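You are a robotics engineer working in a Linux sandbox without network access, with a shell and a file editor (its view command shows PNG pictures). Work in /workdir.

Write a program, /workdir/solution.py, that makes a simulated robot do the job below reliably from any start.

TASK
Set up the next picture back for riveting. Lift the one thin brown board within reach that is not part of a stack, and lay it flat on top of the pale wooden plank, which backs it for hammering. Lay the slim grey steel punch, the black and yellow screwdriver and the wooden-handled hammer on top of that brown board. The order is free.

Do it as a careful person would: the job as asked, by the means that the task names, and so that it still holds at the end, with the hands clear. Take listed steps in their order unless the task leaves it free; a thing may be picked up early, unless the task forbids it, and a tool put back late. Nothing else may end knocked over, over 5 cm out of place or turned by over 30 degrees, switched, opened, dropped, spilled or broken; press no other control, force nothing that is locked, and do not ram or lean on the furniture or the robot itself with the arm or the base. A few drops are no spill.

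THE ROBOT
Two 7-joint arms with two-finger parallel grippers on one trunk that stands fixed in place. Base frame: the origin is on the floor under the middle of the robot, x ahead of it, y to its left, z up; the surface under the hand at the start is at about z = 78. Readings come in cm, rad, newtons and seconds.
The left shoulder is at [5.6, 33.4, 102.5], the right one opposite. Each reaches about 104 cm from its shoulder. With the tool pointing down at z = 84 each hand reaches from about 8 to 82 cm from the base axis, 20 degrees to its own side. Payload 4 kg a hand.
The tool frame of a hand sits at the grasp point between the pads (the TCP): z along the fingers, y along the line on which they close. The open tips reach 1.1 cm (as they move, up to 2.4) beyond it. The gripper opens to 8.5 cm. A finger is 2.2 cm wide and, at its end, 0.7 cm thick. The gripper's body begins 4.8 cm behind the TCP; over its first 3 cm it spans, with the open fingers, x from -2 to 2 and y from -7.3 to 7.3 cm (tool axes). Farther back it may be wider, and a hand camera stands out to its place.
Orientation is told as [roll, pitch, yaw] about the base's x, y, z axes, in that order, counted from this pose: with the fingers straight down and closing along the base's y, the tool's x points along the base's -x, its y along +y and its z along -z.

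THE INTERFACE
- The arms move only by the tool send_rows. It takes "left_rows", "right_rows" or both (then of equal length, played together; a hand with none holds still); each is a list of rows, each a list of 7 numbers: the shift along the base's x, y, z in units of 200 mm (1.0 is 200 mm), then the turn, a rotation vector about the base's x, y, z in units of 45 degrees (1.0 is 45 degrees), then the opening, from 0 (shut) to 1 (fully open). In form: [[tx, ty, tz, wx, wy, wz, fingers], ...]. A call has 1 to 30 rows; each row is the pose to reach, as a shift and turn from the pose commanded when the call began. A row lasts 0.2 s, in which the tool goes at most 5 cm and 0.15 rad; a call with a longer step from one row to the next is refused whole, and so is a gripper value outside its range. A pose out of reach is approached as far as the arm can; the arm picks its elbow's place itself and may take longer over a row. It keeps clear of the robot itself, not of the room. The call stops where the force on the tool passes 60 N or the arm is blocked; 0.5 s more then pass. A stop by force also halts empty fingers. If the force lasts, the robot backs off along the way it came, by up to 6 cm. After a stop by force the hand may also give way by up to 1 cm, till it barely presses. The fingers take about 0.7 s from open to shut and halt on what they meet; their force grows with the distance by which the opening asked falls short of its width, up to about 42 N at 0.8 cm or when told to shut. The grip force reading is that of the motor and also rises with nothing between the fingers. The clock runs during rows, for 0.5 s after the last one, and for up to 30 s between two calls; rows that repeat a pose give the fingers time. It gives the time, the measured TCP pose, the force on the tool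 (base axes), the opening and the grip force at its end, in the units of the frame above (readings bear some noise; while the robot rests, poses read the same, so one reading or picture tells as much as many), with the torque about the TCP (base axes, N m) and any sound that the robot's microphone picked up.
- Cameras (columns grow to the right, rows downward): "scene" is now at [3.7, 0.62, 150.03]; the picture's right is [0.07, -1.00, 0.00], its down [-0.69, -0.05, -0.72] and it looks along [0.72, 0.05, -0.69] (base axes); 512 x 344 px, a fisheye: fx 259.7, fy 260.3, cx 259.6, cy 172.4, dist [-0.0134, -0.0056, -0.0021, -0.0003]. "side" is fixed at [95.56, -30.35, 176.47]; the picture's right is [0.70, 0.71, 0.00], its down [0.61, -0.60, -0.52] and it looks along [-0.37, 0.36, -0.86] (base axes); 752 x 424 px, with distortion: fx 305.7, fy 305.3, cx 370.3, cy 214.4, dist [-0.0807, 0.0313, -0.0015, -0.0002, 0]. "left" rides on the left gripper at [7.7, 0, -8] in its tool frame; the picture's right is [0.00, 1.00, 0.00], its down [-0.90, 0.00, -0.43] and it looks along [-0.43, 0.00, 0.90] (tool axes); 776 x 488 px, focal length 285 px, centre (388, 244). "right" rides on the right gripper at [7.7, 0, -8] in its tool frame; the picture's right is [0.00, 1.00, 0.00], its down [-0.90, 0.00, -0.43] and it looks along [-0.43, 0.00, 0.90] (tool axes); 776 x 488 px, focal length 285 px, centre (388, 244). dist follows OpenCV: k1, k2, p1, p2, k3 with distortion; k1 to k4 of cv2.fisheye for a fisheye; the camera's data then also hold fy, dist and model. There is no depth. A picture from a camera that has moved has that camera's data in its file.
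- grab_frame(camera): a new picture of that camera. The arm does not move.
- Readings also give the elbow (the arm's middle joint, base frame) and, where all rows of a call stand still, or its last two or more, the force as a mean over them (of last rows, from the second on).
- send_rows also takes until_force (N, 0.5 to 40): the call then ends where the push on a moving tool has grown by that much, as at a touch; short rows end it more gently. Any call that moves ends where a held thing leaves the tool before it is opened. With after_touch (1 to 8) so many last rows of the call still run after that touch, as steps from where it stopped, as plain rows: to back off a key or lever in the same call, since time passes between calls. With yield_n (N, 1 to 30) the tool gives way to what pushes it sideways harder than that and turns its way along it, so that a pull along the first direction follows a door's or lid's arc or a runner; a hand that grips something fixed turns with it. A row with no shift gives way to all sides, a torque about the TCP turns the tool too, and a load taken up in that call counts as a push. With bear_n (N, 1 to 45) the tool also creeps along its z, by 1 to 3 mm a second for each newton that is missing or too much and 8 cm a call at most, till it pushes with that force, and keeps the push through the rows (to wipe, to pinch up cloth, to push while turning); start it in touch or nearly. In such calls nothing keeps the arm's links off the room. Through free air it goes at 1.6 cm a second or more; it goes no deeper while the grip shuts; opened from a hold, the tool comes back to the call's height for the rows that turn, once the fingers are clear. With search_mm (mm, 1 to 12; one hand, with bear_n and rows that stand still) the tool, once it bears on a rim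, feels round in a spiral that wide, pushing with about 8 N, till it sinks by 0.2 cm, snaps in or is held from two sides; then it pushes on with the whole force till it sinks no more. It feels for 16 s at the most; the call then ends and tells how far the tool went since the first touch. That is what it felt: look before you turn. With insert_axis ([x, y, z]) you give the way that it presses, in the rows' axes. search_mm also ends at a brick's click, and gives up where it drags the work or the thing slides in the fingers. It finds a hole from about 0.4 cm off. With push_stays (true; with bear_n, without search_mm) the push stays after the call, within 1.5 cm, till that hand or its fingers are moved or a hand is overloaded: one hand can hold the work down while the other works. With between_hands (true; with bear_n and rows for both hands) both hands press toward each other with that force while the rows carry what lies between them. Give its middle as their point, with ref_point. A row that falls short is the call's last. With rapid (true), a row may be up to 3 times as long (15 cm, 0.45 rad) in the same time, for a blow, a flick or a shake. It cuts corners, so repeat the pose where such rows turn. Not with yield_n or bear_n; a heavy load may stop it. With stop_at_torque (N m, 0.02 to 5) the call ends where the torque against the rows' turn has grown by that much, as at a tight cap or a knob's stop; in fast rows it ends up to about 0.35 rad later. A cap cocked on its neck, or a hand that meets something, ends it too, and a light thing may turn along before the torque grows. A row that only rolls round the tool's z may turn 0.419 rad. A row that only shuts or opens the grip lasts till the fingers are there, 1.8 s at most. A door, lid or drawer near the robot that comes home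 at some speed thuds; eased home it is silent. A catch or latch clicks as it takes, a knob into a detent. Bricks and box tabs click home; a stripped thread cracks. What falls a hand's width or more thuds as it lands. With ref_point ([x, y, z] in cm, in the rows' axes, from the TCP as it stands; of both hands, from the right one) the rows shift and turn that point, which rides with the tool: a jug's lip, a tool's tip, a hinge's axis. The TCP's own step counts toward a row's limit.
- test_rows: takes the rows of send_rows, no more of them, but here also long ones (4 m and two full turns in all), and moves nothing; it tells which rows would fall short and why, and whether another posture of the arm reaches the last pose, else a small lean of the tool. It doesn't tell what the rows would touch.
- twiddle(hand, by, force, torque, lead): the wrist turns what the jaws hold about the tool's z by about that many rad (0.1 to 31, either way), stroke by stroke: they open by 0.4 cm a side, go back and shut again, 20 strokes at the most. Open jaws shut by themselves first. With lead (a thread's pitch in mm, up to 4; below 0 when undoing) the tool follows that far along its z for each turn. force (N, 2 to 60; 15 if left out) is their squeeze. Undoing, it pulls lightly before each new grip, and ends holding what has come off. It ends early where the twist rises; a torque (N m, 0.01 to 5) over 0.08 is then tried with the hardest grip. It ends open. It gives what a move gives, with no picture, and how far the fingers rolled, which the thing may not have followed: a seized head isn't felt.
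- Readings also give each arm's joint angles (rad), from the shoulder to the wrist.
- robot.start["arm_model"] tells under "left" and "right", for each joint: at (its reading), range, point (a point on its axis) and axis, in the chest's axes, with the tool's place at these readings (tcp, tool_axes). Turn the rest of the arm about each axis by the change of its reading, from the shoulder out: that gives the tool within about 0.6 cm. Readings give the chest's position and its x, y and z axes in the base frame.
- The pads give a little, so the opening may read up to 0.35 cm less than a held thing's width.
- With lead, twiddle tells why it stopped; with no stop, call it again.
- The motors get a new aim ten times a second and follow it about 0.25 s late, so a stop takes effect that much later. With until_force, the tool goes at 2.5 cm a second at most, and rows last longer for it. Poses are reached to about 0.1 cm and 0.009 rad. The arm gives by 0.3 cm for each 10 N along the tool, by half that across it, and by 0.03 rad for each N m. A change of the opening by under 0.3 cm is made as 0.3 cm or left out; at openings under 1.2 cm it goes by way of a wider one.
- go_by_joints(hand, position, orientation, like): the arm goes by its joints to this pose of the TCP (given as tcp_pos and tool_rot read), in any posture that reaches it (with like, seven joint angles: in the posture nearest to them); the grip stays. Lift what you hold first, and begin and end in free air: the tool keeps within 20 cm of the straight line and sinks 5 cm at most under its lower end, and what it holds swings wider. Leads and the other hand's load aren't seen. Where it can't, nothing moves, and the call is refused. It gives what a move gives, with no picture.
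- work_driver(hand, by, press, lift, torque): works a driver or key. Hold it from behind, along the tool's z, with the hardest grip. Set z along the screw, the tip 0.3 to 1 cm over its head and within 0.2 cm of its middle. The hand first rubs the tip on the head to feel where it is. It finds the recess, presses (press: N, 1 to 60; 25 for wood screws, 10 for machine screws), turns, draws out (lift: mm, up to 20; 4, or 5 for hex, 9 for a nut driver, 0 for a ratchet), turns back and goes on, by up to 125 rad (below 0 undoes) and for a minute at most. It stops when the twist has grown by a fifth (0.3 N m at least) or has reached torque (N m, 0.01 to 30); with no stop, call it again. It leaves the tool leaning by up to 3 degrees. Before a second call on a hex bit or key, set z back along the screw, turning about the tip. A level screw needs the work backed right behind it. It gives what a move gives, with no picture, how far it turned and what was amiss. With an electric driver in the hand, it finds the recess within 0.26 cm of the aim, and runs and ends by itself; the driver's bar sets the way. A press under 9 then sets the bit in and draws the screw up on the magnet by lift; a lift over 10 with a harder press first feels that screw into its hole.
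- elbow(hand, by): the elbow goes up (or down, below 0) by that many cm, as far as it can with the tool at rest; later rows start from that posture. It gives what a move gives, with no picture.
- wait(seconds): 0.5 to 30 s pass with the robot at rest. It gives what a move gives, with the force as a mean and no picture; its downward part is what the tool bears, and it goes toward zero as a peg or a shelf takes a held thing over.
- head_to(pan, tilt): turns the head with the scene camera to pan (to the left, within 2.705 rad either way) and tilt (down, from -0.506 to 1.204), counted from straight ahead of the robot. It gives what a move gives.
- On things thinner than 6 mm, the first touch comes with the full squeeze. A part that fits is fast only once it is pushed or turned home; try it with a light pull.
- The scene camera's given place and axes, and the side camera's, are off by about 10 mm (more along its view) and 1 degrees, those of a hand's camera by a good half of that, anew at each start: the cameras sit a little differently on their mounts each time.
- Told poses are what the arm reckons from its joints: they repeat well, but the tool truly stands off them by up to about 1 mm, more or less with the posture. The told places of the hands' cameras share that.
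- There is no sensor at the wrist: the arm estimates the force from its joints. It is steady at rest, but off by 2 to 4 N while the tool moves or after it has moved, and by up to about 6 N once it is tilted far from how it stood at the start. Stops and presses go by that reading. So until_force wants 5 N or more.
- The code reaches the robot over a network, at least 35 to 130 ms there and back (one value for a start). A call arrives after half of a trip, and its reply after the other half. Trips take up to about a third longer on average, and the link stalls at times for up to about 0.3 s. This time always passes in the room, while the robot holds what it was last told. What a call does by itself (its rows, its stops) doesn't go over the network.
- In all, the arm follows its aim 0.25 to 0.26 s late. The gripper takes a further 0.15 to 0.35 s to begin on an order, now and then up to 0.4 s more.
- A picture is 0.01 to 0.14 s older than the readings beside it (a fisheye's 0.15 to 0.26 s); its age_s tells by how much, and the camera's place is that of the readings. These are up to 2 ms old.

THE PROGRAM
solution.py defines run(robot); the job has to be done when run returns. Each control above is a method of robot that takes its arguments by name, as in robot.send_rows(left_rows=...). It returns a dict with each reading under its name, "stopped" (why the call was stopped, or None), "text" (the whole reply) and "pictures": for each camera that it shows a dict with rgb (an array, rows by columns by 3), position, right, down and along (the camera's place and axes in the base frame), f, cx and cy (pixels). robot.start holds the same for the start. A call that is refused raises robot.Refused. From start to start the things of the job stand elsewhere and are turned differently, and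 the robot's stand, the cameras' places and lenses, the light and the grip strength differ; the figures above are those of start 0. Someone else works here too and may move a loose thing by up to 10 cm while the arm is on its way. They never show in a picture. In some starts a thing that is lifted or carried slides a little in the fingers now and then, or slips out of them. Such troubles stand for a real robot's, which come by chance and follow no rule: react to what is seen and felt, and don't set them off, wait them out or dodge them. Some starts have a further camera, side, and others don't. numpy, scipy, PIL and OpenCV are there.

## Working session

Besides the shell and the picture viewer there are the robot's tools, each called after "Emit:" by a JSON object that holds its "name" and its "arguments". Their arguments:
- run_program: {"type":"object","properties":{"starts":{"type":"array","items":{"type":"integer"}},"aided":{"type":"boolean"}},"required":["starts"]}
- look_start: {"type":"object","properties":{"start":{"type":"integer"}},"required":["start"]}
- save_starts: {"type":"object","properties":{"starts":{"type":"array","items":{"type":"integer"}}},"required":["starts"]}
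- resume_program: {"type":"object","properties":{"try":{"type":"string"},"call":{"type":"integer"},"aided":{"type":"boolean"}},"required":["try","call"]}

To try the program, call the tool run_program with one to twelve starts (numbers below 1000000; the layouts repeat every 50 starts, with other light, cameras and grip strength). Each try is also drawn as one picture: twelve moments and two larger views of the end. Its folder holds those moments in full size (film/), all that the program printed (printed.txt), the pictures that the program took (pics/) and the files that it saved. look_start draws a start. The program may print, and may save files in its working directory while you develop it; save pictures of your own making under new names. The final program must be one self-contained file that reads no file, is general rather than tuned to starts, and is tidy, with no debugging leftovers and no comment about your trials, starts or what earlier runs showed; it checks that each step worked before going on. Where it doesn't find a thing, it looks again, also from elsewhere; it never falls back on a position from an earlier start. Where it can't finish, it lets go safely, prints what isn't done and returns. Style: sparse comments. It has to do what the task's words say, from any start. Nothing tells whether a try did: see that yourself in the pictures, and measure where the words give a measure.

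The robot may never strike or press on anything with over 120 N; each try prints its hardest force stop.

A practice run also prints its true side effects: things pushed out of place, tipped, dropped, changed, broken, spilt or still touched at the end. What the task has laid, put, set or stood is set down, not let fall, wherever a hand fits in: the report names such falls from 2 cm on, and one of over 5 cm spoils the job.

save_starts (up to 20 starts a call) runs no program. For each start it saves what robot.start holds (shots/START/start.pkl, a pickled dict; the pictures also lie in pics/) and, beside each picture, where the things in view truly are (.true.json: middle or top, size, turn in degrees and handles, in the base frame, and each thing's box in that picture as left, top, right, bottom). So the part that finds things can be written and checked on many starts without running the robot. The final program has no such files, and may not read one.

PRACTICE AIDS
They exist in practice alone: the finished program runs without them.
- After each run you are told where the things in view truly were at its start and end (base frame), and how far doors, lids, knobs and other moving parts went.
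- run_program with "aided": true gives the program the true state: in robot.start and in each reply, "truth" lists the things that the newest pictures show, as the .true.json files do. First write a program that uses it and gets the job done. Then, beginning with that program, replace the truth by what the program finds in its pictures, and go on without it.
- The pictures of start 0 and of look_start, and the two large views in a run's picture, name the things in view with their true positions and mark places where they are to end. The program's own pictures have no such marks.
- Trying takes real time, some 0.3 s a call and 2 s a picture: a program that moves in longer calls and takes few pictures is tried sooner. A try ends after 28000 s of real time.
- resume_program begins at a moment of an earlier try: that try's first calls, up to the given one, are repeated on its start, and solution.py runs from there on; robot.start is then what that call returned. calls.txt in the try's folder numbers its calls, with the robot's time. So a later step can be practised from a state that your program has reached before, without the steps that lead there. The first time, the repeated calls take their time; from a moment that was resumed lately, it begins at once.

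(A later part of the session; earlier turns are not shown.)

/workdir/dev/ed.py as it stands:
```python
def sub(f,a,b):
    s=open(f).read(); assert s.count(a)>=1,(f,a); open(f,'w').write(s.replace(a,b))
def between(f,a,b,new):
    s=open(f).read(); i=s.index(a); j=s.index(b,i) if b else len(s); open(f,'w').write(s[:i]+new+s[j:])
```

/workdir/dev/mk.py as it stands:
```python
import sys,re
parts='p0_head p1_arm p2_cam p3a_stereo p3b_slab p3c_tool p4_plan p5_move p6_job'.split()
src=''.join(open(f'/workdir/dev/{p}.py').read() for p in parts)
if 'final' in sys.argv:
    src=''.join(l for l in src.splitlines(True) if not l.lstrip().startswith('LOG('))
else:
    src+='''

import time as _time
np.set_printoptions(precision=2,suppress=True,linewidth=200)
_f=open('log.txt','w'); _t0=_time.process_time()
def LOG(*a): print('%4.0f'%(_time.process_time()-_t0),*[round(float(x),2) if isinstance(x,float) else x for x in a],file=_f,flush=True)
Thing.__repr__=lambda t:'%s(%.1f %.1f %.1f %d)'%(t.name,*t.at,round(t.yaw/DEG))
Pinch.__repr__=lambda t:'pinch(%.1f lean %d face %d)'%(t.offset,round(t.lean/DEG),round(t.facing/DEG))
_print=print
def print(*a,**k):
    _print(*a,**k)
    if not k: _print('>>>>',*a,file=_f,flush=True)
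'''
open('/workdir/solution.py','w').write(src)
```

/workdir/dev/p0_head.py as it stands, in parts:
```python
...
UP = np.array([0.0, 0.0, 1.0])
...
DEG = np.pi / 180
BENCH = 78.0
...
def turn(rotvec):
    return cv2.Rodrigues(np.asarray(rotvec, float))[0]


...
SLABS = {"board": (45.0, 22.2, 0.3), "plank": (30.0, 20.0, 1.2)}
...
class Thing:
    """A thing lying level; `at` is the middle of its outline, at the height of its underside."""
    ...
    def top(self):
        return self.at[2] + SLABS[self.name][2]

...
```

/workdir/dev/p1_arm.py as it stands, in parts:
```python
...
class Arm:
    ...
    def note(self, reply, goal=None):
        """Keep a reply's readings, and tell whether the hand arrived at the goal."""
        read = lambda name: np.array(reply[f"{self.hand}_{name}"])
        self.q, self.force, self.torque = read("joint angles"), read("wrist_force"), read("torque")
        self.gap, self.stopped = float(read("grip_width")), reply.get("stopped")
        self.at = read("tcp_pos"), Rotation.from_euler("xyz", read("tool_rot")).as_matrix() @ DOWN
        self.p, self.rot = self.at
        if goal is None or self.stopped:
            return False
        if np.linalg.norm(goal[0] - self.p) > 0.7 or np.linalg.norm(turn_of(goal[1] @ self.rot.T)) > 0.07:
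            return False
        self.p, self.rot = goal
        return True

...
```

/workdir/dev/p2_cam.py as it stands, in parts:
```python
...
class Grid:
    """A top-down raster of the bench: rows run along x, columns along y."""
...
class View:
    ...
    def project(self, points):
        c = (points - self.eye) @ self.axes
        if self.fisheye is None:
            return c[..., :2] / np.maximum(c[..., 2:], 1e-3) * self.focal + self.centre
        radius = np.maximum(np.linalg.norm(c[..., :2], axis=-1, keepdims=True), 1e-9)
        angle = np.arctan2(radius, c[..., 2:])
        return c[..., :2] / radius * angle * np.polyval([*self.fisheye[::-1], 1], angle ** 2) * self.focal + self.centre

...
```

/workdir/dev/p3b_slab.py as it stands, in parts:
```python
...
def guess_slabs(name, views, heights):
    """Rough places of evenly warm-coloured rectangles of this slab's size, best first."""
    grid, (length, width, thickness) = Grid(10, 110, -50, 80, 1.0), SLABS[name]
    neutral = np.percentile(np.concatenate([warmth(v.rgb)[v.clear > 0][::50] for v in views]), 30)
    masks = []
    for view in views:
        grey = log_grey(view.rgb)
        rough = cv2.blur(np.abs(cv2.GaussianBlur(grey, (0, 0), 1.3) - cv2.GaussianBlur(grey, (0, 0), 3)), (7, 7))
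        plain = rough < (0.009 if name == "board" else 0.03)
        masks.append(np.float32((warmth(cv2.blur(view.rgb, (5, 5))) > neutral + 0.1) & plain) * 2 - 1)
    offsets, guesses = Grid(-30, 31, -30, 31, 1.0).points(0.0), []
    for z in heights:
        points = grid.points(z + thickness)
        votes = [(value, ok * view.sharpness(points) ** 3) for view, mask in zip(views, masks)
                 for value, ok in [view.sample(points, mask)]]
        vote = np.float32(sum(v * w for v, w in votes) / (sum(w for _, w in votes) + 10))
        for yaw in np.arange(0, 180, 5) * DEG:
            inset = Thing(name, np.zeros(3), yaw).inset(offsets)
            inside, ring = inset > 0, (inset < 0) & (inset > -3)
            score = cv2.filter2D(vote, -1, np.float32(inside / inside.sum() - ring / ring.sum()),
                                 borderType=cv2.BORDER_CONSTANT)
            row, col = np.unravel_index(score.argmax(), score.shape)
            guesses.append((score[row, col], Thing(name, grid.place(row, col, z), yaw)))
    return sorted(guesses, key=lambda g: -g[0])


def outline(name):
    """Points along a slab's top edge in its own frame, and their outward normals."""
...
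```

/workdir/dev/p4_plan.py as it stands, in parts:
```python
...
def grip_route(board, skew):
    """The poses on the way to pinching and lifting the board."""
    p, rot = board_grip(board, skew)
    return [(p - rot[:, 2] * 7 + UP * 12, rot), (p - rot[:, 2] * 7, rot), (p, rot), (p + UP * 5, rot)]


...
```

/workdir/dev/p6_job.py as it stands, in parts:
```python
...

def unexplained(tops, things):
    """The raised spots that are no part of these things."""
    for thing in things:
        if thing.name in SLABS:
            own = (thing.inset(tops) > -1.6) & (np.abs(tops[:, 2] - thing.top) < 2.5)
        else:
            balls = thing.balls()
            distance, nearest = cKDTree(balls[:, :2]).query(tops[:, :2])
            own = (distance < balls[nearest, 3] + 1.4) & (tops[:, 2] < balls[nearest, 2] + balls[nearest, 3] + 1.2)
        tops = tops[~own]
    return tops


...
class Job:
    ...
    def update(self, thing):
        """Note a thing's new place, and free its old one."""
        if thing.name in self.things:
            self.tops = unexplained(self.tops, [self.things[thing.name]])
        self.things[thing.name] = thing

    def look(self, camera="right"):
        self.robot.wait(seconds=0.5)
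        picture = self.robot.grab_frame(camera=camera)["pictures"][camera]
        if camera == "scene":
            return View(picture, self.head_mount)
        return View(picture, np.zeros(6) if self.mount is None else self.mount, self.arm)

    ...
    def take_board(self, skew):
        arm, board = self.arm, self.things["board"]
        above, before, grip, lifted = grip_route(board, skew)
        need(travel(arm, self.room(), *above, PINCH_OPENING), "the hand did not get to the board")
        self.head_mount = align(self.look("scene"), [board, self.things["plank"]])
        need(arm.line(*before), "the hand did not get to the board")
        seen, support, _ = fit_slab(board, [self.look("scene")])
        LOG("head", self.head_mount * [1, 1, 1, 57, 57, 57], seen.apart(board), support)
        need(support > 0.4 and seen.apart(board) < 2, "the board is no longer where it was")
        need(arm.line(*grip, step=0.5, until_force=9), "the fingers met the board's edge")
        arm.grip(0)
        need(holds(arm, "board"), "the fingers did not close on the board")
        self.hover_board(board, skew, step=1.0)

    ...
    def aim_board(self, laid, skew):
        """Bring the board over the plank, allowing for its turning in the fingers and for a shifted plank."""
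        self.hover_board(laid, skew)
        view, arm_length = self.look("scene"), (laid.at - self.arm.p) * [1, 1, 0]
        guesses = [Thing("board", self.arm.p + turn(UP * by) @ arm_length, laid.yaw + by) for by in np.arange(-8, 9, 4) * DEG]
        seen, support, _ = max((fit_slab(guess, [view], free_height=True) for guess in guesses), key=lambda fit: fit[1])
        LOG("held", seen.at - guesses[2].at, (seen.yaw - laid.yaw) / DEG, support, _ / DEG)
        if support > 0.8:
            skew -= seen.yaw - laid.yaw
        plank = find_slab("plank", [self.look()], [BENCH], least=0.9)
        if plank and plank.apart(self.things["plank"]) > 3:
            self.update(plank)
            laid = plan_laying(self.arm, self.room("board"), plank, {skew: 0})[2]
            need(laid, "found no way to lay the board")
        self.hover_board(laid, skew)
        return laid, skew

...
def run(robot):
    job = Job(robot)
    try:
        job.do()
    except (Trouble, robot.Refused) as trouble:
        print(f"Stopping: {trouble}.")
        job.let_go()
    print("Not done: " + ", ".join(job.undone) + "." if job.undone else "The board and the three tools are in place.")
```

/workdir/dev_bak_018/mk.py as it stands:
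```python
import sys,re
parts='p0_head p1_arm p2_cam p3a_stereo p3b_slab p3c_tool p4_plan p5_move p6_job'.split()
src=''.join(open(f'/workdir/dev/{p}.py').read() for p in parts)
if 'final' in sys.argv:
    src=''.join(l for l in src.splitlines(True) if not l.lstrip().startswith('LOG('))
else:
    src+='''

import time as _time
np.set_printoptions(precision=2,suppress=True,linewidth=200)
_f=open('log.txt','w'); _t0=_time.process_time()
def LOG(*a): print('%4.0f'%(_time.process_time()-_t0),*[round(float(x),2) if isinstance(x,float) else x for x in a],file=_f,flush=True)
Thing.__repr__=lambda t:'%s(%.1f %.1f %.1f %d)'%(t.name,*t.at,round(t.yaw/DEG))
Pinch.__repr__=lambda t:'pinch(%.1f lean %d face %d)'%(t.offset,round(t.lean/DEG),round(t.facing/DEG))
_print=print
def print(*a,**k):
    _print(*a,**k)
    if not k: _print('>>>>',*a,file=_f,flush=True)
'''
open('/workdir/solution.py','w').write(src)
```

Emit:
{"name": "run_program", "arguments": {"starts": [24,32,33,34,35,36,37,38,39,72]}}

```text
start 24: the program ran to its end; ended at 338 s after 201 calls; force stops 0; side effects: none; picture: runs/019_start24/film.png
truly, at the start (base frame, cm): work board middle [67.0, 23.0, 87.4], turned -90.0 degrees; scrap plank middle [35.0, 37.6, 78.6], turned -65.0 degrees; nail punch middle [46.1, -18.9, 78.5], turned -97.0 degrees; screwdriver middle [86.3, -21.2, 78.9], turned 141.0 degrees; hammer middle [76.3, -0.1, 79.2], turned -88.0 degrees; hand cleaner tub middle [67.0, 23.0, 82.5], turned -90.0 degrees; picture hanger middle [66.3, 0.7, 78.1], turned -150.0 degrees; ink pad middle [59.0, 59.0, 78.8], turned -90.0 degrees
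truly, at the end (base frame, cm): work board middle [34.9, 37.7, 79.3], turned -71.0 degrees; scrap plank middle [35.0, 37.6, 78.6], turned -65.0 degrees; nail punch middle [37.2, 36.6, 80.0], turned 110.0 degrees; screwdriver middle [40.6, 39.6, 80.4], turned -71.0 degrees; hammer middle [30.5, 36.2, 80.7], turned -71.0 degrees; lid middle [67.0, 23.0, 86.8], turned -90.0 degrees; paint brush middle [34.0, 80.0, 78.8], turned -82.0 degrees; hand cleaner tub middle [67.0, 23.0, 82.5], turned -90.0 degrees; ink pad middle [59.0, 59.0, 78.8], turned -90.0 degrees
truly, parts that move: picture hanger ring turns from 0 (shut) to 100 (open) degrees: -2.9 at the start, -2.9 to -2.9 on the way, -2.9 at the end; picture hanger ring turns from 0 (shut) to 100 (open) degrees: 26.7 at the start, 26.6 to 26.7 on the way, 26.6 at the end; picture hanger ring turns from 0 (shut) to 100 (open) degrees: -6.9 at the start, -6.9 to -6.6 on the way, -6.6 at the end; picture hanger ring turns from 0 (shut) to 100 (open) degrees: 29.5 at the start, 29.5 to 29.6 on the way, 29.6 at the end; picture hanger ring turns from 0 (shut) to 100 (open) degrees: 5.9 at the start, 5.9 to 5.9 on the way, 5.9 at the end; picture hanger ring turns from 0 (shut) to 100 (open) degrees: -2.9 at the start, -2.9 to -2.9 on the way, -2.9 at the end; picture hanger ring turns from 0 (shut) to 100 (open) degrees: 26.6 at the start, 26.6 to 26.6 on the way, 26.6 at the end; picture hanger ring turns from 0 (shut) to 100 (open) degrees: 18.8 at the start, 18.8 to 18.8 on the way, 18.8 at the end
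The board and the three tools are in place.

start 32: the program ran to its end; ended at 285 s after 181 calls; force stops 0; side effects: none; picture: runs/019_start32/film.png
truly, at the start (base frame, cm): work board middle [72.0, 23.0, 87.4], turned -90.0 degrees; scrap plank middle [39.5, 24.3, 78.6], turned -180.0 degrees; nail punch middle [34.6, -23.9, 78.5], turned 178.0 degrees; screwdriver middle [63.2, -31.1, 78.9], turned 166.0 degrees; hammer middle [83.2, 2.7, 79.2], turned 78.0 degrees; hand cleaner tub middle [72.0, 23.0, 82.5], turned -90.0 degrees; picture hanger middle [71.3, 0.7, 78.1], turned -150.0 degrees
truly, at the end (base frame, cm): work board middle [39.4, 24.2, 79.3], turned -88.0 degrees; scrap plank middle [39.5, 24.3, 78.6], turned -180.0 degrees; nail punch middle [41.3, 24.5, 80.0], turned 91.0 degrees; screwdriver middle [45.4, 24.4, 80.4], turned 92.0 degrees; hammer middle [34.5, 24.0, 80.7], turned 91.0 degrees; paint brush middle [39.0, 80.0, 78.8], turned -82.0 degrees; hand cleaner tub middle [72.0, 23.0, 82.5], turned -90.0 degrees
truly, parts that move: picture hanger ring turns from 0 (shut) to 100 (open) degrees: -2.9 at the start, -2.9 to -2.9 on the way, -2.9 at the end; picture hanger ring turns from 0 (shut) to 100 (open) degrees: 26.7 at the start, 26.6 to 26.7 on the way, 26.6 at the end; picture hanger ring turns from 0 (shut) to 100 (open) degrees: -6.9 at the start, -6.9 to -6.9 on the way, -6.9 at the end; picture hanger ring turns from 0 (shut) to 100 (open) degrees: 5.9 at the start, 5.9 to 5.9 on the way, 5.9 at the end; picture hanger ring turns from 0 (shut) to 100 (open) degrees: 29.5 at the start, 29.5 to 29.5 on the way, 29.5 at the end; picture hanger ring turns from 0 (shut) to 100 (open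) degrees: -2.9 at the start, -2.9 to -2.9 on the way, -2.9 at the end; picture hanger ring turns from 0 (shut) to 100 (open) degrees: 26.6 at the start, 26.6 to 26.6 on the way, 26.6 at the end
The board and the three tools are in place.

start 33: the program ran to its end; ended at 274 s after 173 calls; force stops 0; side effects: none; picture: runs/019_start33/film.png
truly, at the start (base frame, cm): work board middle [72.0, 23.0, 87.4], turned -90.0 degrees; scrap plank middle [39.8, 6.6, 78.6], turned -66.0 degrees; nail punch middle [60.6, -17.4, 78.5], turned 70.0 degrees; screwdriver middle [74.3, -19.9, 78.9], turned 51.0 degrees; hammer middle [86.3, -1.2, 79.2], turned 18.0 degrees; hand cleaner tub middle [72.0, 23.0, 82.5], turned -90.0 degrees; picture hanger middle [71.3, 0.7, 78.1], turned -150.0 degrees; ink pad middle [64.0, 59.0, 78.8], turned -90.0 degrees; mortar crumb middle [83.7, 30.9, 77.6], turned -90.0 degrees
truly, at the end (base frame, cm): work board middle [39.3, 7.3, 79.3], turned -66.0 degrees; scrap plank middle [39.8, 6.6, 78.6], turned -66.0 degrees; nail punch middle [41.2, 7.4, 80.0], turned 114.0 degrees; screwdriver middle [45.0, 9.2, 80.4], turned 114.0 degrees; hammer middle [35.1, 4.5, 80.7], turned 114.0 degrees; paint brush middle [39.0, 80.0, 78.8], turned -82.0 degrees
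truly, parts that move: picture hanger ring turns from 0 (shut) to 100 (open) degrees: -2.9 at the start, -2.9 to -2.9 on the way, -2.9 at the end; picture hanger ring turns from 0 (shut) to 100 (open) degrees: 26.7 at the start, 26.7 to 26.7 on the way, 26.7 at the end; picture hanger ring turns from 0 (shut) to 100 (open) degrees: 29.5 at the start, 29.5 to 29.5 on the way, 29.5 at the end; picture hanger ring turns from 0 (shut) to 100 (open) degrees: 5.9 at the start, 5.9 to 5.9 on the way, 5.9 at the end; picture hanger ring turns from 0 (shut) to 100 (open) degrees: -2.9 at the start, -2.9 to -2.9 on the way, -2.9 at the end; picture hanger ring turns from 0 (shut) to 100 (open) degrees: 26.6 at the start, 26.6 to 26.6 on the way, 26.6 at the end
The board and the three tools are in place.

start 34: the program ran to its end; ended at 315 s after 184 calls; force stops 0; side effects: none; picture: runs/019_start34/film.png
truly, at the start (base frame, cm): work board middle [72.0, 23.0, 87.4], turned -90.0 degrees; scrap plank middle [44.1, 25.3, 78.6], turned -93.0 degrees; nail punch middle [32.6, -24.5, 78.5], turned 103.0 degrees; screwdriver middle [98.3, -12.8, 78.9], turned -54.0 degrees; hammer middle [82.6, -7.8, 79.2], turned -71.0 degrees; hand cleaner tub middle [72.0, 23.0, 82.5], turned -90.0 degrees; picture hanger middle [71.3, 0.7, 78.1], turned -150.0 degrees; ink pad middle [64.0, 59.0, 78.8], turned -90.0 degrees
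truly, at the end (base frame, cm): work board middle [44.1, 25.3, 79.3], turned -93.0 degrees; scrap plank middle [44.1, 25.3, 78.6], turned -93.0 degrees; nail punch middle [45.9, 25.2, 80.0], turned -93.0 degrees; screwdriver middle [50.2, 24.8, 80.4], turned 86.0 degrees; hammer middle [39.9, 25.5, 80.7], turned -90.0 degrees; hand cleaner tub middle [72.0, 23.0, 82.5], turned -90.0 degrees; paint brush middle [39.0, 80.0, 78.8], turned -82.0 degrees
truly, parts that move: picture hanger ring turns from 0 (shut) to 100 (open) degrees: -2.9 at the start, -2.9 to -2.9 on the way, -2.9 at the end; picture hanger ring turns from 0 (shut) to 100 (open) degrees: 26.7 at the start, 26.7 to 26.7 on the way, 26.7 at the end; picture hanger ring turns from 0 (shut) to 100 (open) degrees: 29.5 at the start, 29.5 to 29.5 on the way, 29.5 at the end; picture hanger ring turns from 0 (shut) to 100 (open) degrees: 5.9 at the start, 5.9 to 5.9 on the way, 5.9 at the end; picture hanger ring turns from 0 (shut) to 100 (open) degrees: -2.9 at the start, -2.9 to -2.9 on the way, -2.9 at the end; picture hanger ring turns from 0 (shut) to 100 (open) degrees: 26.6 at the start, 26.6 to 26.6 on the way, 26.6 at the end
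The board and the three tools are in place.

start 35: the program ran to its end; ended at 387 s after 234 calls; force stops 0; side effects: none; picture: runs/019_start35/film.png
truly, at the start (base frame, cm): work board middle [67.0, 23.0, 87.4], turned -90.0 degrees; scrap plank middle [34.8, 36.3, 78.6], turned -76.0 degrees; nail punch middle [27.2, -18.4, 78.5], turned -51.0 degrees; screwdriver middle [89.1, -5.8, 78.9], turned -5.0 degrees; hammer middle [94.1, -18.0, 79.2], turned 3.0 degrees; hand cleaner tub middle [67.0, 23.0, 82.5], turned -90.0 degrees; picture hanger middle [66.3, 0.7, 78.1], turned -150.0 degrees; ink pad middle [59.0, 59.0, 78.8], turned -90.0 degrees; tile shard middle [74.1, 50.3, 77.5], turned -90.0 degrees
truly, at the end (base frame, cm): work board middle [34.8, 36.4, 79.3], turned -77.0 degrees; scrap plank middle [34.8, 36.3, 78.6], turned -76.0 degrees; nail punch middle [37.6, 33.1, 80.0], turned 103.0 degrees; screwdriver middle [40.6, 37.6, 80.4], turned 104.0 degrees; hammer middle [30.4, 34.9, 80.7], turned 102.0 degrees; lid middle [67.0, 23.0, 86.8], turned -90.0 degrees; paint brush middle [34.0, 80.0, 78.8], turned -82.0 degrees; hand cleaner tub middle [67.0, 23.0, 82.5], turned -90.0 degrees; ink pad middle [59.0, 59.0, 78.8], turned -90.0 degrees; glue bottle middle [34.0, 96.0, 86.7], turned -80.0 degrees
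truly, parts that move: picture hanger ring turns from 0 (shut) to 100 (open) degrees: -2.9 at the start, -2.9 to -2.9 on the way, -2.9 at the end; picture hanger ring turns from 0 (shut) to 100 (open) degrees: 26.7 at the start, 26.7 to 26.7 on the way, 26.7 at the end; picture hanger ring turns from 0 (shut) to 100 (open) degrees: -6.9 at the start, -6.9 to -6.9 on the way, -6.9 at the end; picture hanger ring turns from 0 (shut) to 100 (open) degrees: 29.5 at the start, 29.5 to 29.5 on the way, 29.5 at the end; picture hanger ring turns from 0 (shut) to 100 (open) degrees: 5.9 at the start, 5.9 to 5.9 on the way, 5.9 at the end; picture hanger ring turns from 0 (shut) to 100 (open) degrees: -2.9 at the start, -2.9 to -2.9 on the way, -2.9 at the end; picture hanger ring turns from 0 (shut) to 100 (open) degrees: 26.6 at the start, 26.6 to 26.6 on the way, 26.6 at the end; picture hanger ring turns from 0 (shut) to 100 (open) degrees: 10.4 at the start, 10.4 to 10.4 on the way, 10.4 at the end
Trying again: the screwdriver did not come along.
Trying again: the hand was stopped on its way.
The board and the three tools are in place.

start 36: the program ran to its end; ended at 272 s after 173 calls; force stops 0; side effects: none; picture: runs/019_start36/film.png
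truly, at the start (base frame, cm): work board middle [72.0, 23.0, 87.4], turned -90.0 degrees; scrap plank middle [47.1, 31.3, 78.6], turned -101.0 degrees; nail punch middle [58.2, -39.8, 78.5], turned 177.0 degrees; screwdriver middle [94.4, 2.9, 78.9], turned 21.0 degrees; hammer middle [76.0, -16.1, 79.2], turned -158.0 degrees; paint brush middle [39.0, 80.0, 78.8], turned -82.0 degrees; glue bottle middle [39.0, 96.0, 86.7], turned -80.0 degrees; rubber stamp middle [60.0, 85.0, 81.9], turned -90.0 degrees; ink pad middle [64.0, 59.0, 78.8], turned -90.0 degrees; picture hanger middle [71.3, 0.7, 78.1], turned -150.0 degrees
truly, at the end (base frame, cm): work board middle [46.3, 27.5, 79.3], turned -100.0 degrees; scrap plank middle [47.1, 31.3, 78.6], turned -101.0 degrees; nail punch middle [47.9, 25.2, 80.0], turned -101.0 degrees; screwdriver middle [52.9, 30.6, 80.4], turned 79.0 degrees; hammer middle [42.1, 30.5, 80.7], turned -101.0 degrees; lid middle [72.0, 23.0, 86.8], turned -90.0 degrees; hand cleaner tub middle [72.0, 23.0, 82.5], turned -90.0 degrees; paint brush middle [39.0, 80.0, 78.8], turned -82.0 degrees; picture hanger middle [71.3, 0.7, 78.1], turned -150.0 degrees
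truly, parts that move: picture hanger ring turns from 0 (shut) to 100 (open) degrees: -2.9 at the start, -2.9 to 29.5 on the way, 29.5 at the end; picture hanger ring turns from 0 (shut) to 100 (open) degrees: 29.5 at the start, 29.5 to 29.5 on the way, 29.5 at the end; picture hanger ring turns from 0 (shut) to 100 (open) degrees: -2.9 at the start, -2.9 to -2.9 on the way, -2.9 at the end; picture hanger ring turns from 0 (shut) to 100 (open) degrees: 26.7 at the start, 26.7 to 26.7 on the way, 26.7 at the end; picture hanger ring turns from 0 (shut) to 100 (open) degrees: 5.9 at the start, 5.9 to 5.9 on the way, 5.9 at the end; picture hanger ring turns from 0 (shut) to 100 (open) degrees: 26.6 at the start, 26.6 to 26.6 on the way, 26.6 at the end; picture hanger ring turns from 0 (shut) to 100 (open) degrees: -6.9 at the start, -6.9 to -6.9 on the way, -6.9 at the end; picture hanger ring turns from 0 (shut) to 100 (open) degrees: 18.8 at the start, 18.8 to 18.8 on the way, 18.8 at the end
The board and the three tools are in place.

start 37: the program ran to its end; ended at 338 s after 183 calls; force stops 0; side effects: none; picture: runs/019_start37/film.png
truly, at the start (base frame, cm): work board middle [72.0, 23.0, 87.4], turned -90.0 degrees; scrap plank middle [43.5, 37.5, 78.6], turned -179.0 degrees; nail punch middle [42.3, -7.4, 78.5], turned -37.0 degrees; screwdriver middle [101.1, -13.1, 78.9], turned 54.0 degrees; hammer middle [58.5, -36.0, 79.2], turned -95.0 degrees; hand cleaner tub middle [72.0, 23.0, 82.5], turned -90.0 degrees; picture hanger middle [71.3, 0.7, 78.1], turned -150.0 degrees; picture hanger ring middle [72.1, -0.7, 78.1], turned to -2.9 degrees (shut 0.0, open 100.0); ink pad middle [64.0, 59.0, 78.8], turned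 -90.0 degrees; mortar crumb middle [83.7, 30.9, 77.6], turned -90.0 degrees
truly, at the end (base frame, cm): work board middle [40.2, 35.9, 79.3], turned -100.0 degrees; scrap plank middle [43.5, 37.5, 78.6], turned -179.0 degrees; nail punch middle [42.3, 37.4, 80.0], turned 81.0 degrees; screwdriver middle [46.8, 36.9, 80.3], turned 81.0 degrees; hammer middle [35.9, 38.9, 80.7], turned 79.0 degrees; lid middle [72.0, 23.0, 86.8], turned -90.0 degrees; hand cleaner tub middle [72.0, 23.0, 82.5], turned -90.0 degrees; paint brush middle [39.0, 80.0, 78.8], turned -82.0 degrees; ink pad middle [64.0, 59.0, 78.8], turned -90.0 degrees
truly, parts that move: picture hanger ring turns from 0 (shut) to 100 (open) degrees: -2.9 at the start, -2.9 to -2.9 on the way, -2.9 at the end; picture hanger ring turns from 0 (shut) to 100 (open) degrees: 26.7 at the start, 26.7 to 26.7 on the way, 26.7 at the end; picture hanger ring turns from 0 (shut) to 100 (open) degrees: -6.9 at the start, -6.9 to -6.9 on the way, -6.9 at the end; picture hanger ring turns from 0 (shut) to 100 (open) degrees: 29.5 at the start, 29.5 to 29.5 on the way, 29.5 at the end; picture hanger ring turns from 0 (shut) to 100 (open) degrees: 5.9 at the start, 5.9 to 5.9 on the way, 5.9 at the end; picture hanger ring turns from 0 (shut) to 100 (open) degrees: -2.9 at the start, -2.9 to -2.9 on the way, -2.9 at the end; picture hanger ring turns from 0 (shut) to 100 (open) degrees: 26.6 at the start, 26.6 to 26.6 on the way, 26.6 at the end; picture hanger ring turns from 0 (shut) to 100 (open) degrees: 18.8 at the start, 18.8 to 18.8 on the way, 18.8 at the end
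The board and the three tools are in place.

start 38: the program ran to its end; ended at 272 s after 177 calls; force stops 0; side effects: none; picture: runs/019_start38/film.png
truly, at the start (base frame, cm): work board middle [72.0, 23.0, 87.4], turned -90.0 degrees; scrap plank middle [46.0, 30.6, 78.6], turned -127.0 degrees; nail punch middle [33.8, -14.1, 78.5], turned 89.0 degrees; screwdriver middle [85.0, -5.9, 78.9], turned 89.0 degrees; hammer middle [63.3, -15.8, 79.2], turned 85.0 degrees; paint brush middle [39.0, 80.0, 78.8], turned -82.0 degrees; picture hanger middle [71.3, 0.7, 78.1], turned -150.0 degrees; picture hanger ring middle [72.1, -0.7, 78.1], turned to -2.9 degrees (shut 0.0, open 100.0); glue bottle middle [39.0, 96.0, 86.7], turned -80.0 degrees
truly, at the end (base frame, cm): work board middle [46.0, 30.6, 79.3], turned -76.0 degrees; scrap plank middle [46.0, 30.6, 78.6], turned -127.0 degrees; nail punch middle [48.2, 29.0, 80.0], turned -77.0 degrees; screwdriver middle [51.2, 33.9, 80.4], turned 105.0 degrees; hammer middle [41.1, 29.4, 80.7], turned 104.0 degrees; lid middle [72.0, 23.0, 86.8], turned -90.0 degrees; hand cleaner tub middle [72.0, 23.0, 82.5], turned -90.0 degrees; paint brush middle [39.0, 80.0, 78.8], turned -82.0 degrees; picture hanger middle [71.3, 0.7, 78.1], turned -150.0 degrees
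truly, parts that move: picture hanger ring turns from 0 (shut) to 100 (open) degrees: -2.9 at the start, -2.9 to -2.9 on the way, -2.9 at the end; picture hanger ring turns from 0 (shut) to 100 (open) degrees: 26.7 at the start, 26.7 to 26.7 on the way, 26.7 at the end; picture hanger ring turns from 0 (shut) to 100 (open) degrees: -6.9 at the start, -6.9 to -6.9 on the way, -6.9 at the end; picture hanger ring turns from 0 (shut) to 100 (open) degrees: 29.5 at the start, 29.5 to 29.5 on the way, 29.5 at the end; picture hanger ring turns from 0 (shut) to 100 (open) degrees: 5.9 at the start, 5.9 to 5.9 on the way, 5.9 at the end; picture hanger ring turns from 0 (shut) to 100 (open) degrees: -2.9 at the start, -2.9 to -2.9 on the way, -2.9 at the end; picture hanger ring turns from 0 (shut) to 100 (open) degrees: 26.6 at the start, 26.6 to 26.6 on the way, 26.6 at the end; picture hanger ring turns from 0 (shut) to 100 (open) degrees: -7.6 at the start, -7.6 to -7.6 on the way, -7.6 at the end
The board and the three tools are in place.

start 39: the program ran to its end; ended at 321 s after 181 calls; force stops 0; side effects: none; picture: runs/019_start39/film.png
truly, at the start (base frame, cm): work board middle [72.0, 23.0, 87.4], turned -90.0 degrees; scrap plank middle [36.6, 43.0, 78.6], turned -91.0 degrees; nail punch middle [40.0, -44.2, 78.5], turned -94.0 degrees; screwdriver middle [99.1, -2.9, 78.9], turned 87.0 degrees; hammer middle [62.8, -11.0, 79.2], turned 97.0 degrees; hand cleaner tub middle [72.0, 23.0, 82.5], turned -90.0 degrees; ink pad middle [64.0, 59.0, 78.8], turned -90.0 degrees
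truly, at the end (base frame, cm): work board middle [36.7, 43.0, 79.3], turned -92.0 degrees; scrap plank middle [36.6, 43.0, 78.6], turned -91.0 degrees; nail punch middle [38.3, 39.2, 80.0], turned 88.0 degrees; screwdriver middle [42.6, 43.2, 80.3], turned 88.0 degrees; hammer middle [31.7, 41.3, 80.7], turned 87.0 degrees; lid middle [72.0, 23.0, 86.8], turned -90.0 degrees; paint brush middle [39.0, 80.0, 78.8], turned -82.0 degrees; hand cleaner tub middle [72.0, 23.0, 82.5], turned -90.0 degrees
truly, parts that move: picture hanger ring turns from 0 (shut) to 100 (open) degrees: -2.9 at the start, -2.9 to -2.9 on the way, -2.9 at the end; picture hanger ring turns from 0 (shut) to 100 (open) degrees: 26.7 at the start, 26.7 to 26.7 on the way, 26.7 at the end; picture hanger ring turns from 0 (shut) to 100 (open) degrees: -6.9 at the start, -6.9 to -6.9 on the way, -6.9 at the end; picture hanger ring turns from 0 (shut) to 100 (open) degrees: 29.5 at the start, 29.5 to 29.5 on the way, 29.5 at the end; picture hanger ring turns from 0 (shut) to 100 (open) degrees: 5.9 at the start, 5.9 to 5.9 on the way, 5.9 at the end; picture hanger ring turns from 0 (shut) to 100 (open) degrees: -2.9 at the start, -2.9 to -2.9 on the way, -2.9 at the end; picture hanger ring turns from 0 (shut) to 100 (open) degrees: 26.6 at the start, 26.6 to 26.6 on the way, 26.6 at the end
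The board and the three tools are in place.

start 72: the program ran to its end; ended at 292 s after 183 calls; force stops 0; side effects: none; picture: runs/019_start72/film.png
truly, at the start (base frame, cm): work board middle [67.0, 23.0, 87.4], turned -90.0 degrees; scrap plank middle [38.5, 25.5, 78.6], turned -44.0 degrees; nail punch middle [54.2, -43.7, 78.5], turned 52.0 degrees; screwdriver middle [78.0, -18.9, 78.9], turned 175.0 degrees; hammer middle [91.9, -9.3, 79.2], turned -8.0 degrees; paint brush middle [34.0, 80.0, 78.8], turned -82.0 degrees; picture hanger ring middle [67.1, -0.7, 78.1], turned to -2.9 degrees (shut 0.0, open 100.0); picture hanger middle [66.3, 0.7, 78.1], turned -150.0 degrees; ink pad middle [59.0, 59.0, 78.8], turned -90.0 degrees; glue bottle middle [34.0, 96.0, 86.7], turned -80.0 degrees; wooden caddy middle [83.0, -42.3, 81.2], turned -66.0 degrees
truly, at the end (base frame, cm): work board middle [38.3, 26.0, 79.3], turned -71.0 degrees; scrap plank middle [38.5, 25.5, 78.6], turned -44.0 degrees; nail punch middle [40.0, 26.2, 80.0], turned 110.0 degrees; screwdriver middle [44.8, 25.3, 80.4], turned -71.0 degrees; hammer middle [33.2, 25.8, 80.7], turned 109.0 degrees; hand cleaner tub middle [67.0, 23.0, 82.5], turned -90.0 degrees; paint brush middle [34.0, 80.0, 78.8], turned -82.0 degrees; glue bottle middle [34.0, 96.0, 86.7], turned -80.0 degrees
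truly, parts that move: picture hanger ring turns from 0 (shut) to 100 (open) degrees: -2.9 at the start, -2.9 to 26.7 on the way, -2.9 at the end; picture hanger ring turns from 0 (shut) to 100 (open) degrees: 26.7 at the start, 26.7 to 26.7 on the way, 26.7 at the end; picture hanger ring turns from 0 (shut) to 100 (open) degrees: -6.9 at the start, -6.9 to -6.9 on the way, -6.9 at the end; picture hanger ring turns from 0 (shut) to 100 (open) degrees: 29.5 at the start, 29.5 to 29.5 on the way, 29.5 at the end; picture hanger ring turns from 0 (shut) to 100 (open) degrees: 5.9 at the start, 5.9 to 5.9 on the way, 5.9 at the end; picture hanger ring turns from 0 (shut) to 100 (open) degrees: -2.9 at the start, -2.9 to -2.9 on the way, -2.9 at the end; picture hanger ring turns from 0 (shut) to 100 (open) degrees: 26.6 at the start, 26.6 to 26.6 on the way, 26.6 at the end; picture hanger ring turns from 0 (shut) to 100 (open) degrees: 18.8 at the start, 18.8 to 18.8 on the way, 18.8 at the end
The board and the three tools are in place.
```

```bash
cd /workdir/dev; rm -rf /workdir/dev_bak_019; mkdir /workdir/dev_bak_019; cp p*_*.py cues.pkl /workdir/dev_bak_019/; ./sm.sh 019 | cut -c1-330; grep -n -A22 "plan screwdriver" /workdir/runs/019_start35/log.txt | head -48 | cut -c1-330
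```

```text
24: h.5/.46 s.79/.45 p.74/.24 h.38/.27 cost0.65/0.65 h.76/.43 s.84/.52 low.65 h.84/.4 low.48 DOWN0.29 p.76/.28 low.51 h.75/.21 s.82/.42 p.83/.33
32: h.65/.44 s.8/.56 p.81/.37 cost1.51/1.51 s.81/.58 low.73 h.83/.39 low.58 p.82/.2 low.72 h.66/.44 s.77/.5 p.75/.41
33: h.68/.44 s.79/.53 p.71/.39 cost0.39/0.39 HELD [-2.14 -0.07 -0.49] 5.0 0.92 1.16 s.82/.52 low.66 h.77/.42 low.57 p.79/.21 low.71 h.65/.47 s.74/.52 p.73/.37
34: h.72/.45 s.8/.56 p.79/.43 cost0.33/0.33 s.83/.54 low.67 DOWN0.19 h.84/.46 low.49 DOWN0.91 p.82/.29 low.73 h.68/.46 s.78/.53 p.75/.37
35: h.82/.48 s.82/.58 p.81/.52 cost0.16/0.16 s.82/.58 low.74 <er did not come along.> z87.14 s.73/.59 s.75/.58 low.6 TR(F 5.0) <as stopped on its way.> z93.43 s.75/.59 s.71/.45 low.57 h.81/.46 low.71 p.66/.32 low.59 h.72/.44 s.74/.49 p.83/.43
36: h.86/.44 s.77/.52 p.77/.4 cost1.77/1.77 off4 s.84/.64 low.67 h.82/.41 low.48 p.78/.21 low.72 h.75/.47 s.86/.62 p.84/.39
37: h.83/.45 s.8/.66 p.78/.5 cost7.15/7.15 off4 LAID [-0.02 -0.04 0.08] -0.12 0.65 0.21 s.82/.66 low.69 h.85/.3 low.58 p.81/.17 low.71 LAID [ 0.01 -0.02 0.11] -0.0 0.64 0.11 h.76/.35 s.85/.62 p.81/.46
38: h.83/.46 s.8/.63 p.8/.43 cost2.44/2.53 s.85/.54 low.7 h.85/.39 low.59 DOWN0.29 p.82/.1 low.71 h.69/.37 s.79/.6 p.79/.17
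39: h.8/.45 s.8/.53 p.77/.43 cost0.16/0.16 s.84/.55 low.71 h.83/.41 low.58 p.81/.4 low.67 h.72/.41 s.84/.61 p.8/.34
72: h.77/.44 s.8/.54 p.68/.52 cost2.53/2.53 s.83/.54 low.68 h.79/.4 low.65 DOWN0.22 p.8/.35 low.69 h.58/.39 s.74/.39 p.75/.44
31:  46 plan screwdriver(89.3 -5.8 78.0 356) (pinch(-5.0 lean 35 face 0), 0, 5.5, screwdriver(40.8 37.7 79.5 103))
32-  46 travel True 11.5 5.0 [83.52 -5.32 92.63] [0. 0. 0.] [ 0.1   0.    0.31  0.01 -0.36 -0.03  0.16] None
33-  46 low 0.74 0.3
34-  46 touch [83.55 -5.39 80.27] [-0.1 -0.9 -0.6] stopped in row 13 (right hand): the force on the tool changed by as much as was asked; the commanded pose now lies on the row's line, as far along as the tool got
35-  46 rise 0.13
36-  46 holds screwdriver 1.73 [ 1.2 -1.2 -1.8] [0.02 0.11 0.25]
37-  46 holds screwdriver 1.73 [ 0.5 -1.  -2.4] [ 0.23 -0.01  0.31]
38->>>> Trying again: the screwdriver did not come along.
39-  46 at [83.53 -5.34 87.14] 0.0 stopped in row 3 (right hand): the held thing left the tool; the commanded pose is now the measured one
40-  46 travel True 12.4 5.0 [71.36 -1.84 97.76] [0. 0. 0.] [ 0.   -0.    0.01  0.01 -0.01 -0.01  0.01] None
41-  51 sightings screwdriver [(0.73, [90.1, -6.1, 78.0], 3), (0.59, [95.7, -12.7, 78.0], 134), (0.57, [97.7, -12.6, 78.0], 52)]
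42-  51 travel True 12.4 5.0 [78.34 -2.64 96.5 ] [0. 0. 0.] [-0.01 -0.   -0.01  0.    0.01 -0.   -0.  ] None
43-  53 sightings screwdriver [(0.75, [90.1, -6.2, 78.0], 3), (0.58, [95.8, -12.7, 78.0], 134), (0.58, [95.3, -12.7, 78.0], 134)]
44:  53 plan screwdriver(90.1 -6.2 78.0 3) (pinch(-5.0 lean 35 face 0), 0, 5.5, screwdriver(40.8 37.7 79.5 103))
45-  53 travel True 11.8 5.0 [84.31 -6.48 92.63] [0. 0. 0.] [-0.01  0.   -0.02 -0.01  0.02  0.   -0.01] None
46-  53 low 0.6 0.54
47-  53 touch [84.31 -6.46 80.27] [ 0.3 -0.6  0.3] stopped in row 13 (right hand): the force on the tool changed by as much as was asked; the commanded pose now lies on the row's line, as far along as the tool got
48-  53 rise 0.13
49-  53 holds screwdriver 1.73 [ 0.7 -1.1 -1.1] [ 0.14 -0.09  0.31]
50-  53 holds screwdriver 1.73 [ 0.7 -0.8 -2.5] [ 0.09 -0.12  0.11]
51-  53 holds screwdriver 1.73 [-0.1 -0.3 -1.8] [ 0.   -0.1   0.08]
52-  53 travel False 5.0 3.0 [42.11 32.06 87.13] [ 37.43 -29.82   6.3 ] [-0.45 -0.02 -0.15 -0.16  1.01 -0.13 -1.65] stopped in row 4 (right hand): the held thing left the tool; the commanded pose is now the measured one
53->>>> Trying again: the hand was stopped on its way.
54-  53 at [79.54  2.24 93.43] 0.0 stopped in row 4 (right hand): the held thing left the tool; the commanded pose is now the measured one
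55-  53 travel True 11.8 5.0 [66.88  2.47 97.76] [0. 0. 0.] [-0.05  0.   -0.09  0.    0.08  0.01 -0.05] None
56-  57 sightings screwdriver [(0.75, [86.9, -1.7, 78.0], 6), (0.59, [97.7, -12.4, 78.0], 56), (0.57, [95.0, -12.7, 78.0], 129)]
57-  57 travel True 12.4 5.0 [74.65 -1.37 96.5 ] [0. 0. 0.] [-0.06  0.01 -0.13 -0.01  0.13  0.02 -0.08] None
58-  60 sightings screwdriver [(0.71, [87.2, -1.6, 78.0], 6), (0.45, [93.5, -12.4, 78.0], 118), (0.44, [96.3, -12.1, 78.0], 114)]
59:  61 plan screwdriver(87.2 -1.6 78.0 6) (pinch(-5.0 lean 35 face 0), 0, 5.5, screwdriver(40.8 37.7 79.5 103))
60-  61 travel True 12.3 5.0 [81.41 -2.24 92.63] [0. 0. 0.] [-0.    0.    0.   -0.01 -0.    0.01  0.01] None
61-  61 low 0.57 0.32
62-  61 touch [81.42 -2.26 80.26] [ 0.   0.  -0.6] stopped in row 13 (right hand): the force on the tool changed by as much as was asked; the commanded pose now lies on the row's line, as far along as the tool got
63-  61 rise 0.12
64-  61 holds screwdriver 1.73 [ 0.   0.5 -1.6] [-0.1  -0.08  0.06]
65-  61 holds screwdriver 1.73 [-0.1  0.2 -0.8] [-0.17  0.04  0.22]
66-  61 holds screwdriver 1.73 [ 0.5 -0.3 -1.3] [0.1  0.17 0.1 ]
67-  61 travel True 5.0 3.0 [42.11 32.06 87.13] [0. 0. 0.] [-0.32  0.14 -0.81 -0.02  0.99 -0.08 -0.56] None
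68-  61 touch [42.1  32.06 82.32] [-0.1  0.7 -2.7] None
69-  61 down 0.06 None
70-  61 holds screwdriver 1.73 [-0.1  0.7 -2.7] [0.04 0.28 0.2 ]
71-  61 travel True 6.3 5.0 [ 82.02 -21.54  98.28] [0. 0. 0.] [ 0.15  0.01  0.4   0.01 -0.38  0.07  0.17] None
72-  63 sightings hammer [(0.81, [94.4, -18.3, 78.0], 4), (0.46, [100.4, -19.3, 78.0], 165), (0.43, [85.3, -19.2, 78.0], 8)]
73-  64 plan hammer(94.4 -18.3 78.0 4) (pinch(-6.5 lean 35 face 0), 0, 8.54, hammer(30.3 35.2 79.5 103))
74-  64 travel True 10.1 5.0 [ 87.1  -18.86  92.62] [0. 0. 0.] [ 0.09  0.    0.24  0.02 -0.3  -0.01  0.17] None
75-  64 low 0.71 0.0
76-  64 touch [ 87.13 -18.89  79.51] [ 0.3 -0.8 -0.5] stopped in row 13 (right hand): the force on the tool changed by as much as was asked; the commanded pose now lies on the row's line, as far along as the tool got
77-  64 rise 0.13
78-  64 holds hammer 2.08 [ 0.2  0.  -1. ] [0.18 0.05 0.08]
```

```bash
cd /workdir/dev; cat > lint.py <<'E'
import ast,sys,re
src=open('/workdir/solution.py').read(); tree=ast.parse(src)
print(len(src.splitlines()),'lines; long:',[(i+1,len(l)) for i,l in enumerate(src.splitlines()) if len(l)>120])
words=re.findall(r'[A-Za-z_]\w*',src)
from collections import Counter
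C=Counter(words)
for n in ast.walk(tree):
    if isinstance(n,(ast.FunctionDef,ast.ClassDef)) and C[n.name]<2 and not n.name.startswith('__'): print('unused def',n.name)
    if isinstance(n,ast.FunctionDef):
        st={x.id for x in ast.walk(n) if isinstance(x,ast.Name) and isinstance(x.ctx,ast.Store)}|{a.arg for a in n.args.args}
        ld={x.id for x in ast.walk(n) if isinstance(x,ast.Name) and isinstance(x.ctx,ast.Load)}
        u=st-ld-{'_','self','cls'}
        if u: print('unused in',n.name,u)
for n in tree.body:
    if isinstance(n,(ast.Import,ast.ImportFrom)):
        for a in n.names:
            if C[a.asname or a.name]<2: print('unused import',a.name)
    if isinstance(n,ast.Assign):
        for x in ast.walk(n.targets[0]):
            if isinstance(x,ast.Name) and C[x.id]<2: print('unused const',x.id)
attrs=Counter(x.attr for x in ast.walk(tree) if isinstance(x,ast.Attribute) and isinstance(x.ctx,ast.Load))
print('unused attrs',{x.attr for x in ast.walk(tree) if isinstance(x,ast.Attribute) and isinstance(x.ctx,ast.Store) and not attrs[x.attr]})
print('blank-line faults',[src[:m.start()].count('\n')+2 for m in re.finditer(r'[^\n]\n\n?(def |class |# ----)',src) if not re.match(r'.*(# ----|@)',src[:m.start()+1].splitlines()[-1])])
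E
python mk.py final; python lint.py; awk 'length>120{print FILENAME": "$0}' p0* p1* p2* p3a* p3b* p3c_tool.py p4* p5* p6* | grep -v "LOG("
```

```text
1507 lines; long: [(373, 128), (443, 121), (606, 125), (1022, 129), (1030, 124), (1131, 124), (1402, 126)]
unused in guess_slabs {'width', 'length'}
unused in take_board {'lifted'}
unused attrs {'force', 'torque'}
blank-line faults [160, 307]
p2_cam.py:         ends = [np.clip(self.project(p), -3000, 3000).astype(int).tolist() for p in (tops, tops * [1, 1, 0] + UP * (BENCH + 2))]
p2_cam.py:         bend = np.array([[top[2, 1] + top[0, 1] - 2 * top[1, 1], mixed], [mixed, top[1, 2] + top[1, 0] - 2 * top[1, 1]]])
p3b_slab.py:     return Thing(slab.name, slab.at + x[:3], slab.yaw + x[5]), len(confirmed) / len(outline(slab.name)[0]), np.hypot(*x[3:5])
p4_plan.py:     spots = [(0.05 * np.hypot(dx, dy) + 0.002 * abs(turned), Thing(thing.name, thing.at + [dx, dy, 0], thing.yaw + turned * DEG))
p4_plan.py:     for azimuth, lean, extra in itertools.product(np.arange(-180, 180, 15) * DEG, np.array([15, 30, 45, 60]) * DEG, (0, 8)):
p6_job.py: OTHER_STATIONS = [((70, -12, 105), 50, 25), ((66, -34, 104), 10, 15), ((46, -42, 104), -90, 15), ((42, -20, 104), -120, 10),
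p6_job.py:         guesses = [Thing("board", self.arm.p + turn(UP * by) @ arm_length, laid.yaw + by) for by in np.arange(-8, 9, 4) * DEG]
```

```bash
cd /workdir/dev; python - <<'E'
from ed import *
sub('p1_arm.py','''        self.q, self.force, self.torque = read("joint angles"), read("wrist_force"), read("torque")
        self.gap, self.stopped = float(read("grip_width")), reply.get("stopped")
''','''        self.q, self.gap, self.stopped = read("joint angles"), float(read("grip_width")), reply.get("stopped")
        LOG(vars(self).update(force=read("wrist_force"), torque=read("torque")))
''')
sub('mk.py',"def LOG(*a): print(","def LOG(*a):\n    if a[0] is not None: print(")
for f in ('p1_arm.py','p2_cam.py'):
    s=open(f).read(); open(f,'w').write('\n\n'+s.lstrip('\n'))
sub('p2_cam.py','''        ends = [np.clip(self.project(p), -3000, 3000).astype(int).tolist() for p in (tops, tops * [1, 1, 0] + UP * (BENCH + 2))]
''','''        feet = tops * [1, 1, 0] + UP * (BENCH + 2)
        ends = [np.clip(self.project(p), -3000, 3000).astype(int).tolist() for p in (tops, feet)]
''')
sub('p2_cam.py','''        bend = np.array([[top[2, 1] + top[0, 1] - 2 * top[1, 1], mixed], [mixed, top[1, 2] + top[1, 0] - 2 * top[1, 1]]])
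''','''        bend = np.array([[top[2, 1] + top[0, 1] - 2 * top[1, 1], mixed],
                         [mixed, top[1, 2] + top[1, 0] - 2 * top[1, 1]]])
''')
sub('p3b_slab.py','''    return Thing(slab.name, slab.at + x[:3], slab.yaw + x[5]), len(confirmed) / len(outline(slab.name)[0]), np.hypot(*x[3:5])
''','''    support = len(confirmed) / len(outline(slab.name)[0])
    return Thing(slab.name, slab.at + x[:3], slab.yaw + x[5]), support, np.hypot(*x[3:5])
''')
sub('p3b_slab.py','grid, (length, width, thickness) = Grid(10, 110, -50, 80, 1.0), SLABS[name]','grid, thickness = Grid(10, 110, -50, 80, 1.0), SLABS[name][2]')
sub('p4_plan.py','''    spots = [(0.05 * np.hypot(dx, dy) + 0.002 * abs(turned), Thing(thing.name, thing.at + [dx, dy, 0], thing.yaw + turned * DEG))
''','''    spots = [(0.05 * np.hypot(dx, dy) + 0.002 * abs(turned),
              Thing(thing.name, thing.at + [dx, dy, 0], thing.yaw + turned * DEG))
''')
sub('p4_plan.py','''    for azimuth, lean, extra in itertools.product(np.arange(-180, 180, 15) * DEG, np.array([15, 30, 45, 60]) * DEG, (0, 8)):
''','''    for azimuth, lean, extra in itertools.product(np.arange(-180, 180, 15) * DEG, np.arange(15, 61, 15) * DEG, (0, 8)):
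''')
between('p6_job.py','OTHER_STATIONS = ','\n\ndef unexplained','''OTHER_STATIONS = [((70, -12, 105), 50, 25), ((66, -34, 104), 10, 15), ((46, -42, 104), -90, 15),
                  ((42, -20, 104), -120, 10), ((40, -4, 104), 90, 15), ((50, 20, 106), 40, 35), ((66, 22, 108), 50, 45)]
''')
sub('p6_job.py','''        view, arm_length = self.look("scene"), (laid.at - self.arm.p) * [1, 1, 0]
        guesses = [Thing("board", self.arm.p + turn(UP * by) @ arm_length, laid.yaw + by) for by in np.arange(-8, 9, 4) * DEG]
''','''        view, to_middle = self.look("scene"), (laid.at - self.arm.p) * [1, 1, 0]
        guesses = [Thing("board", self.arm.p + turn(UP * by) @ to_middle, laid.yaw + by)
                   for by in np.arange(-8, 9, 4) * DEG]
''')
sub('p6_job.py','above, before, grip, lifted = grip_route(board, skew)','above, before, grip, _ = grip_route(board, skew)')
sub('p6_job.py','''    except (Trouble, robot.Refused) as trouble:
        print(f"Stopping: {trouble}.")''','''    except Exception as trouble:
        LOG(__import__("traceback").format_exc())
        print(f"Stopping: {trouble}.")''')
E
python mk.py final; python lint.py; python mk.py
```

```text
1513 lines; long: []
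unused attrs set()
blank-line faults []
```

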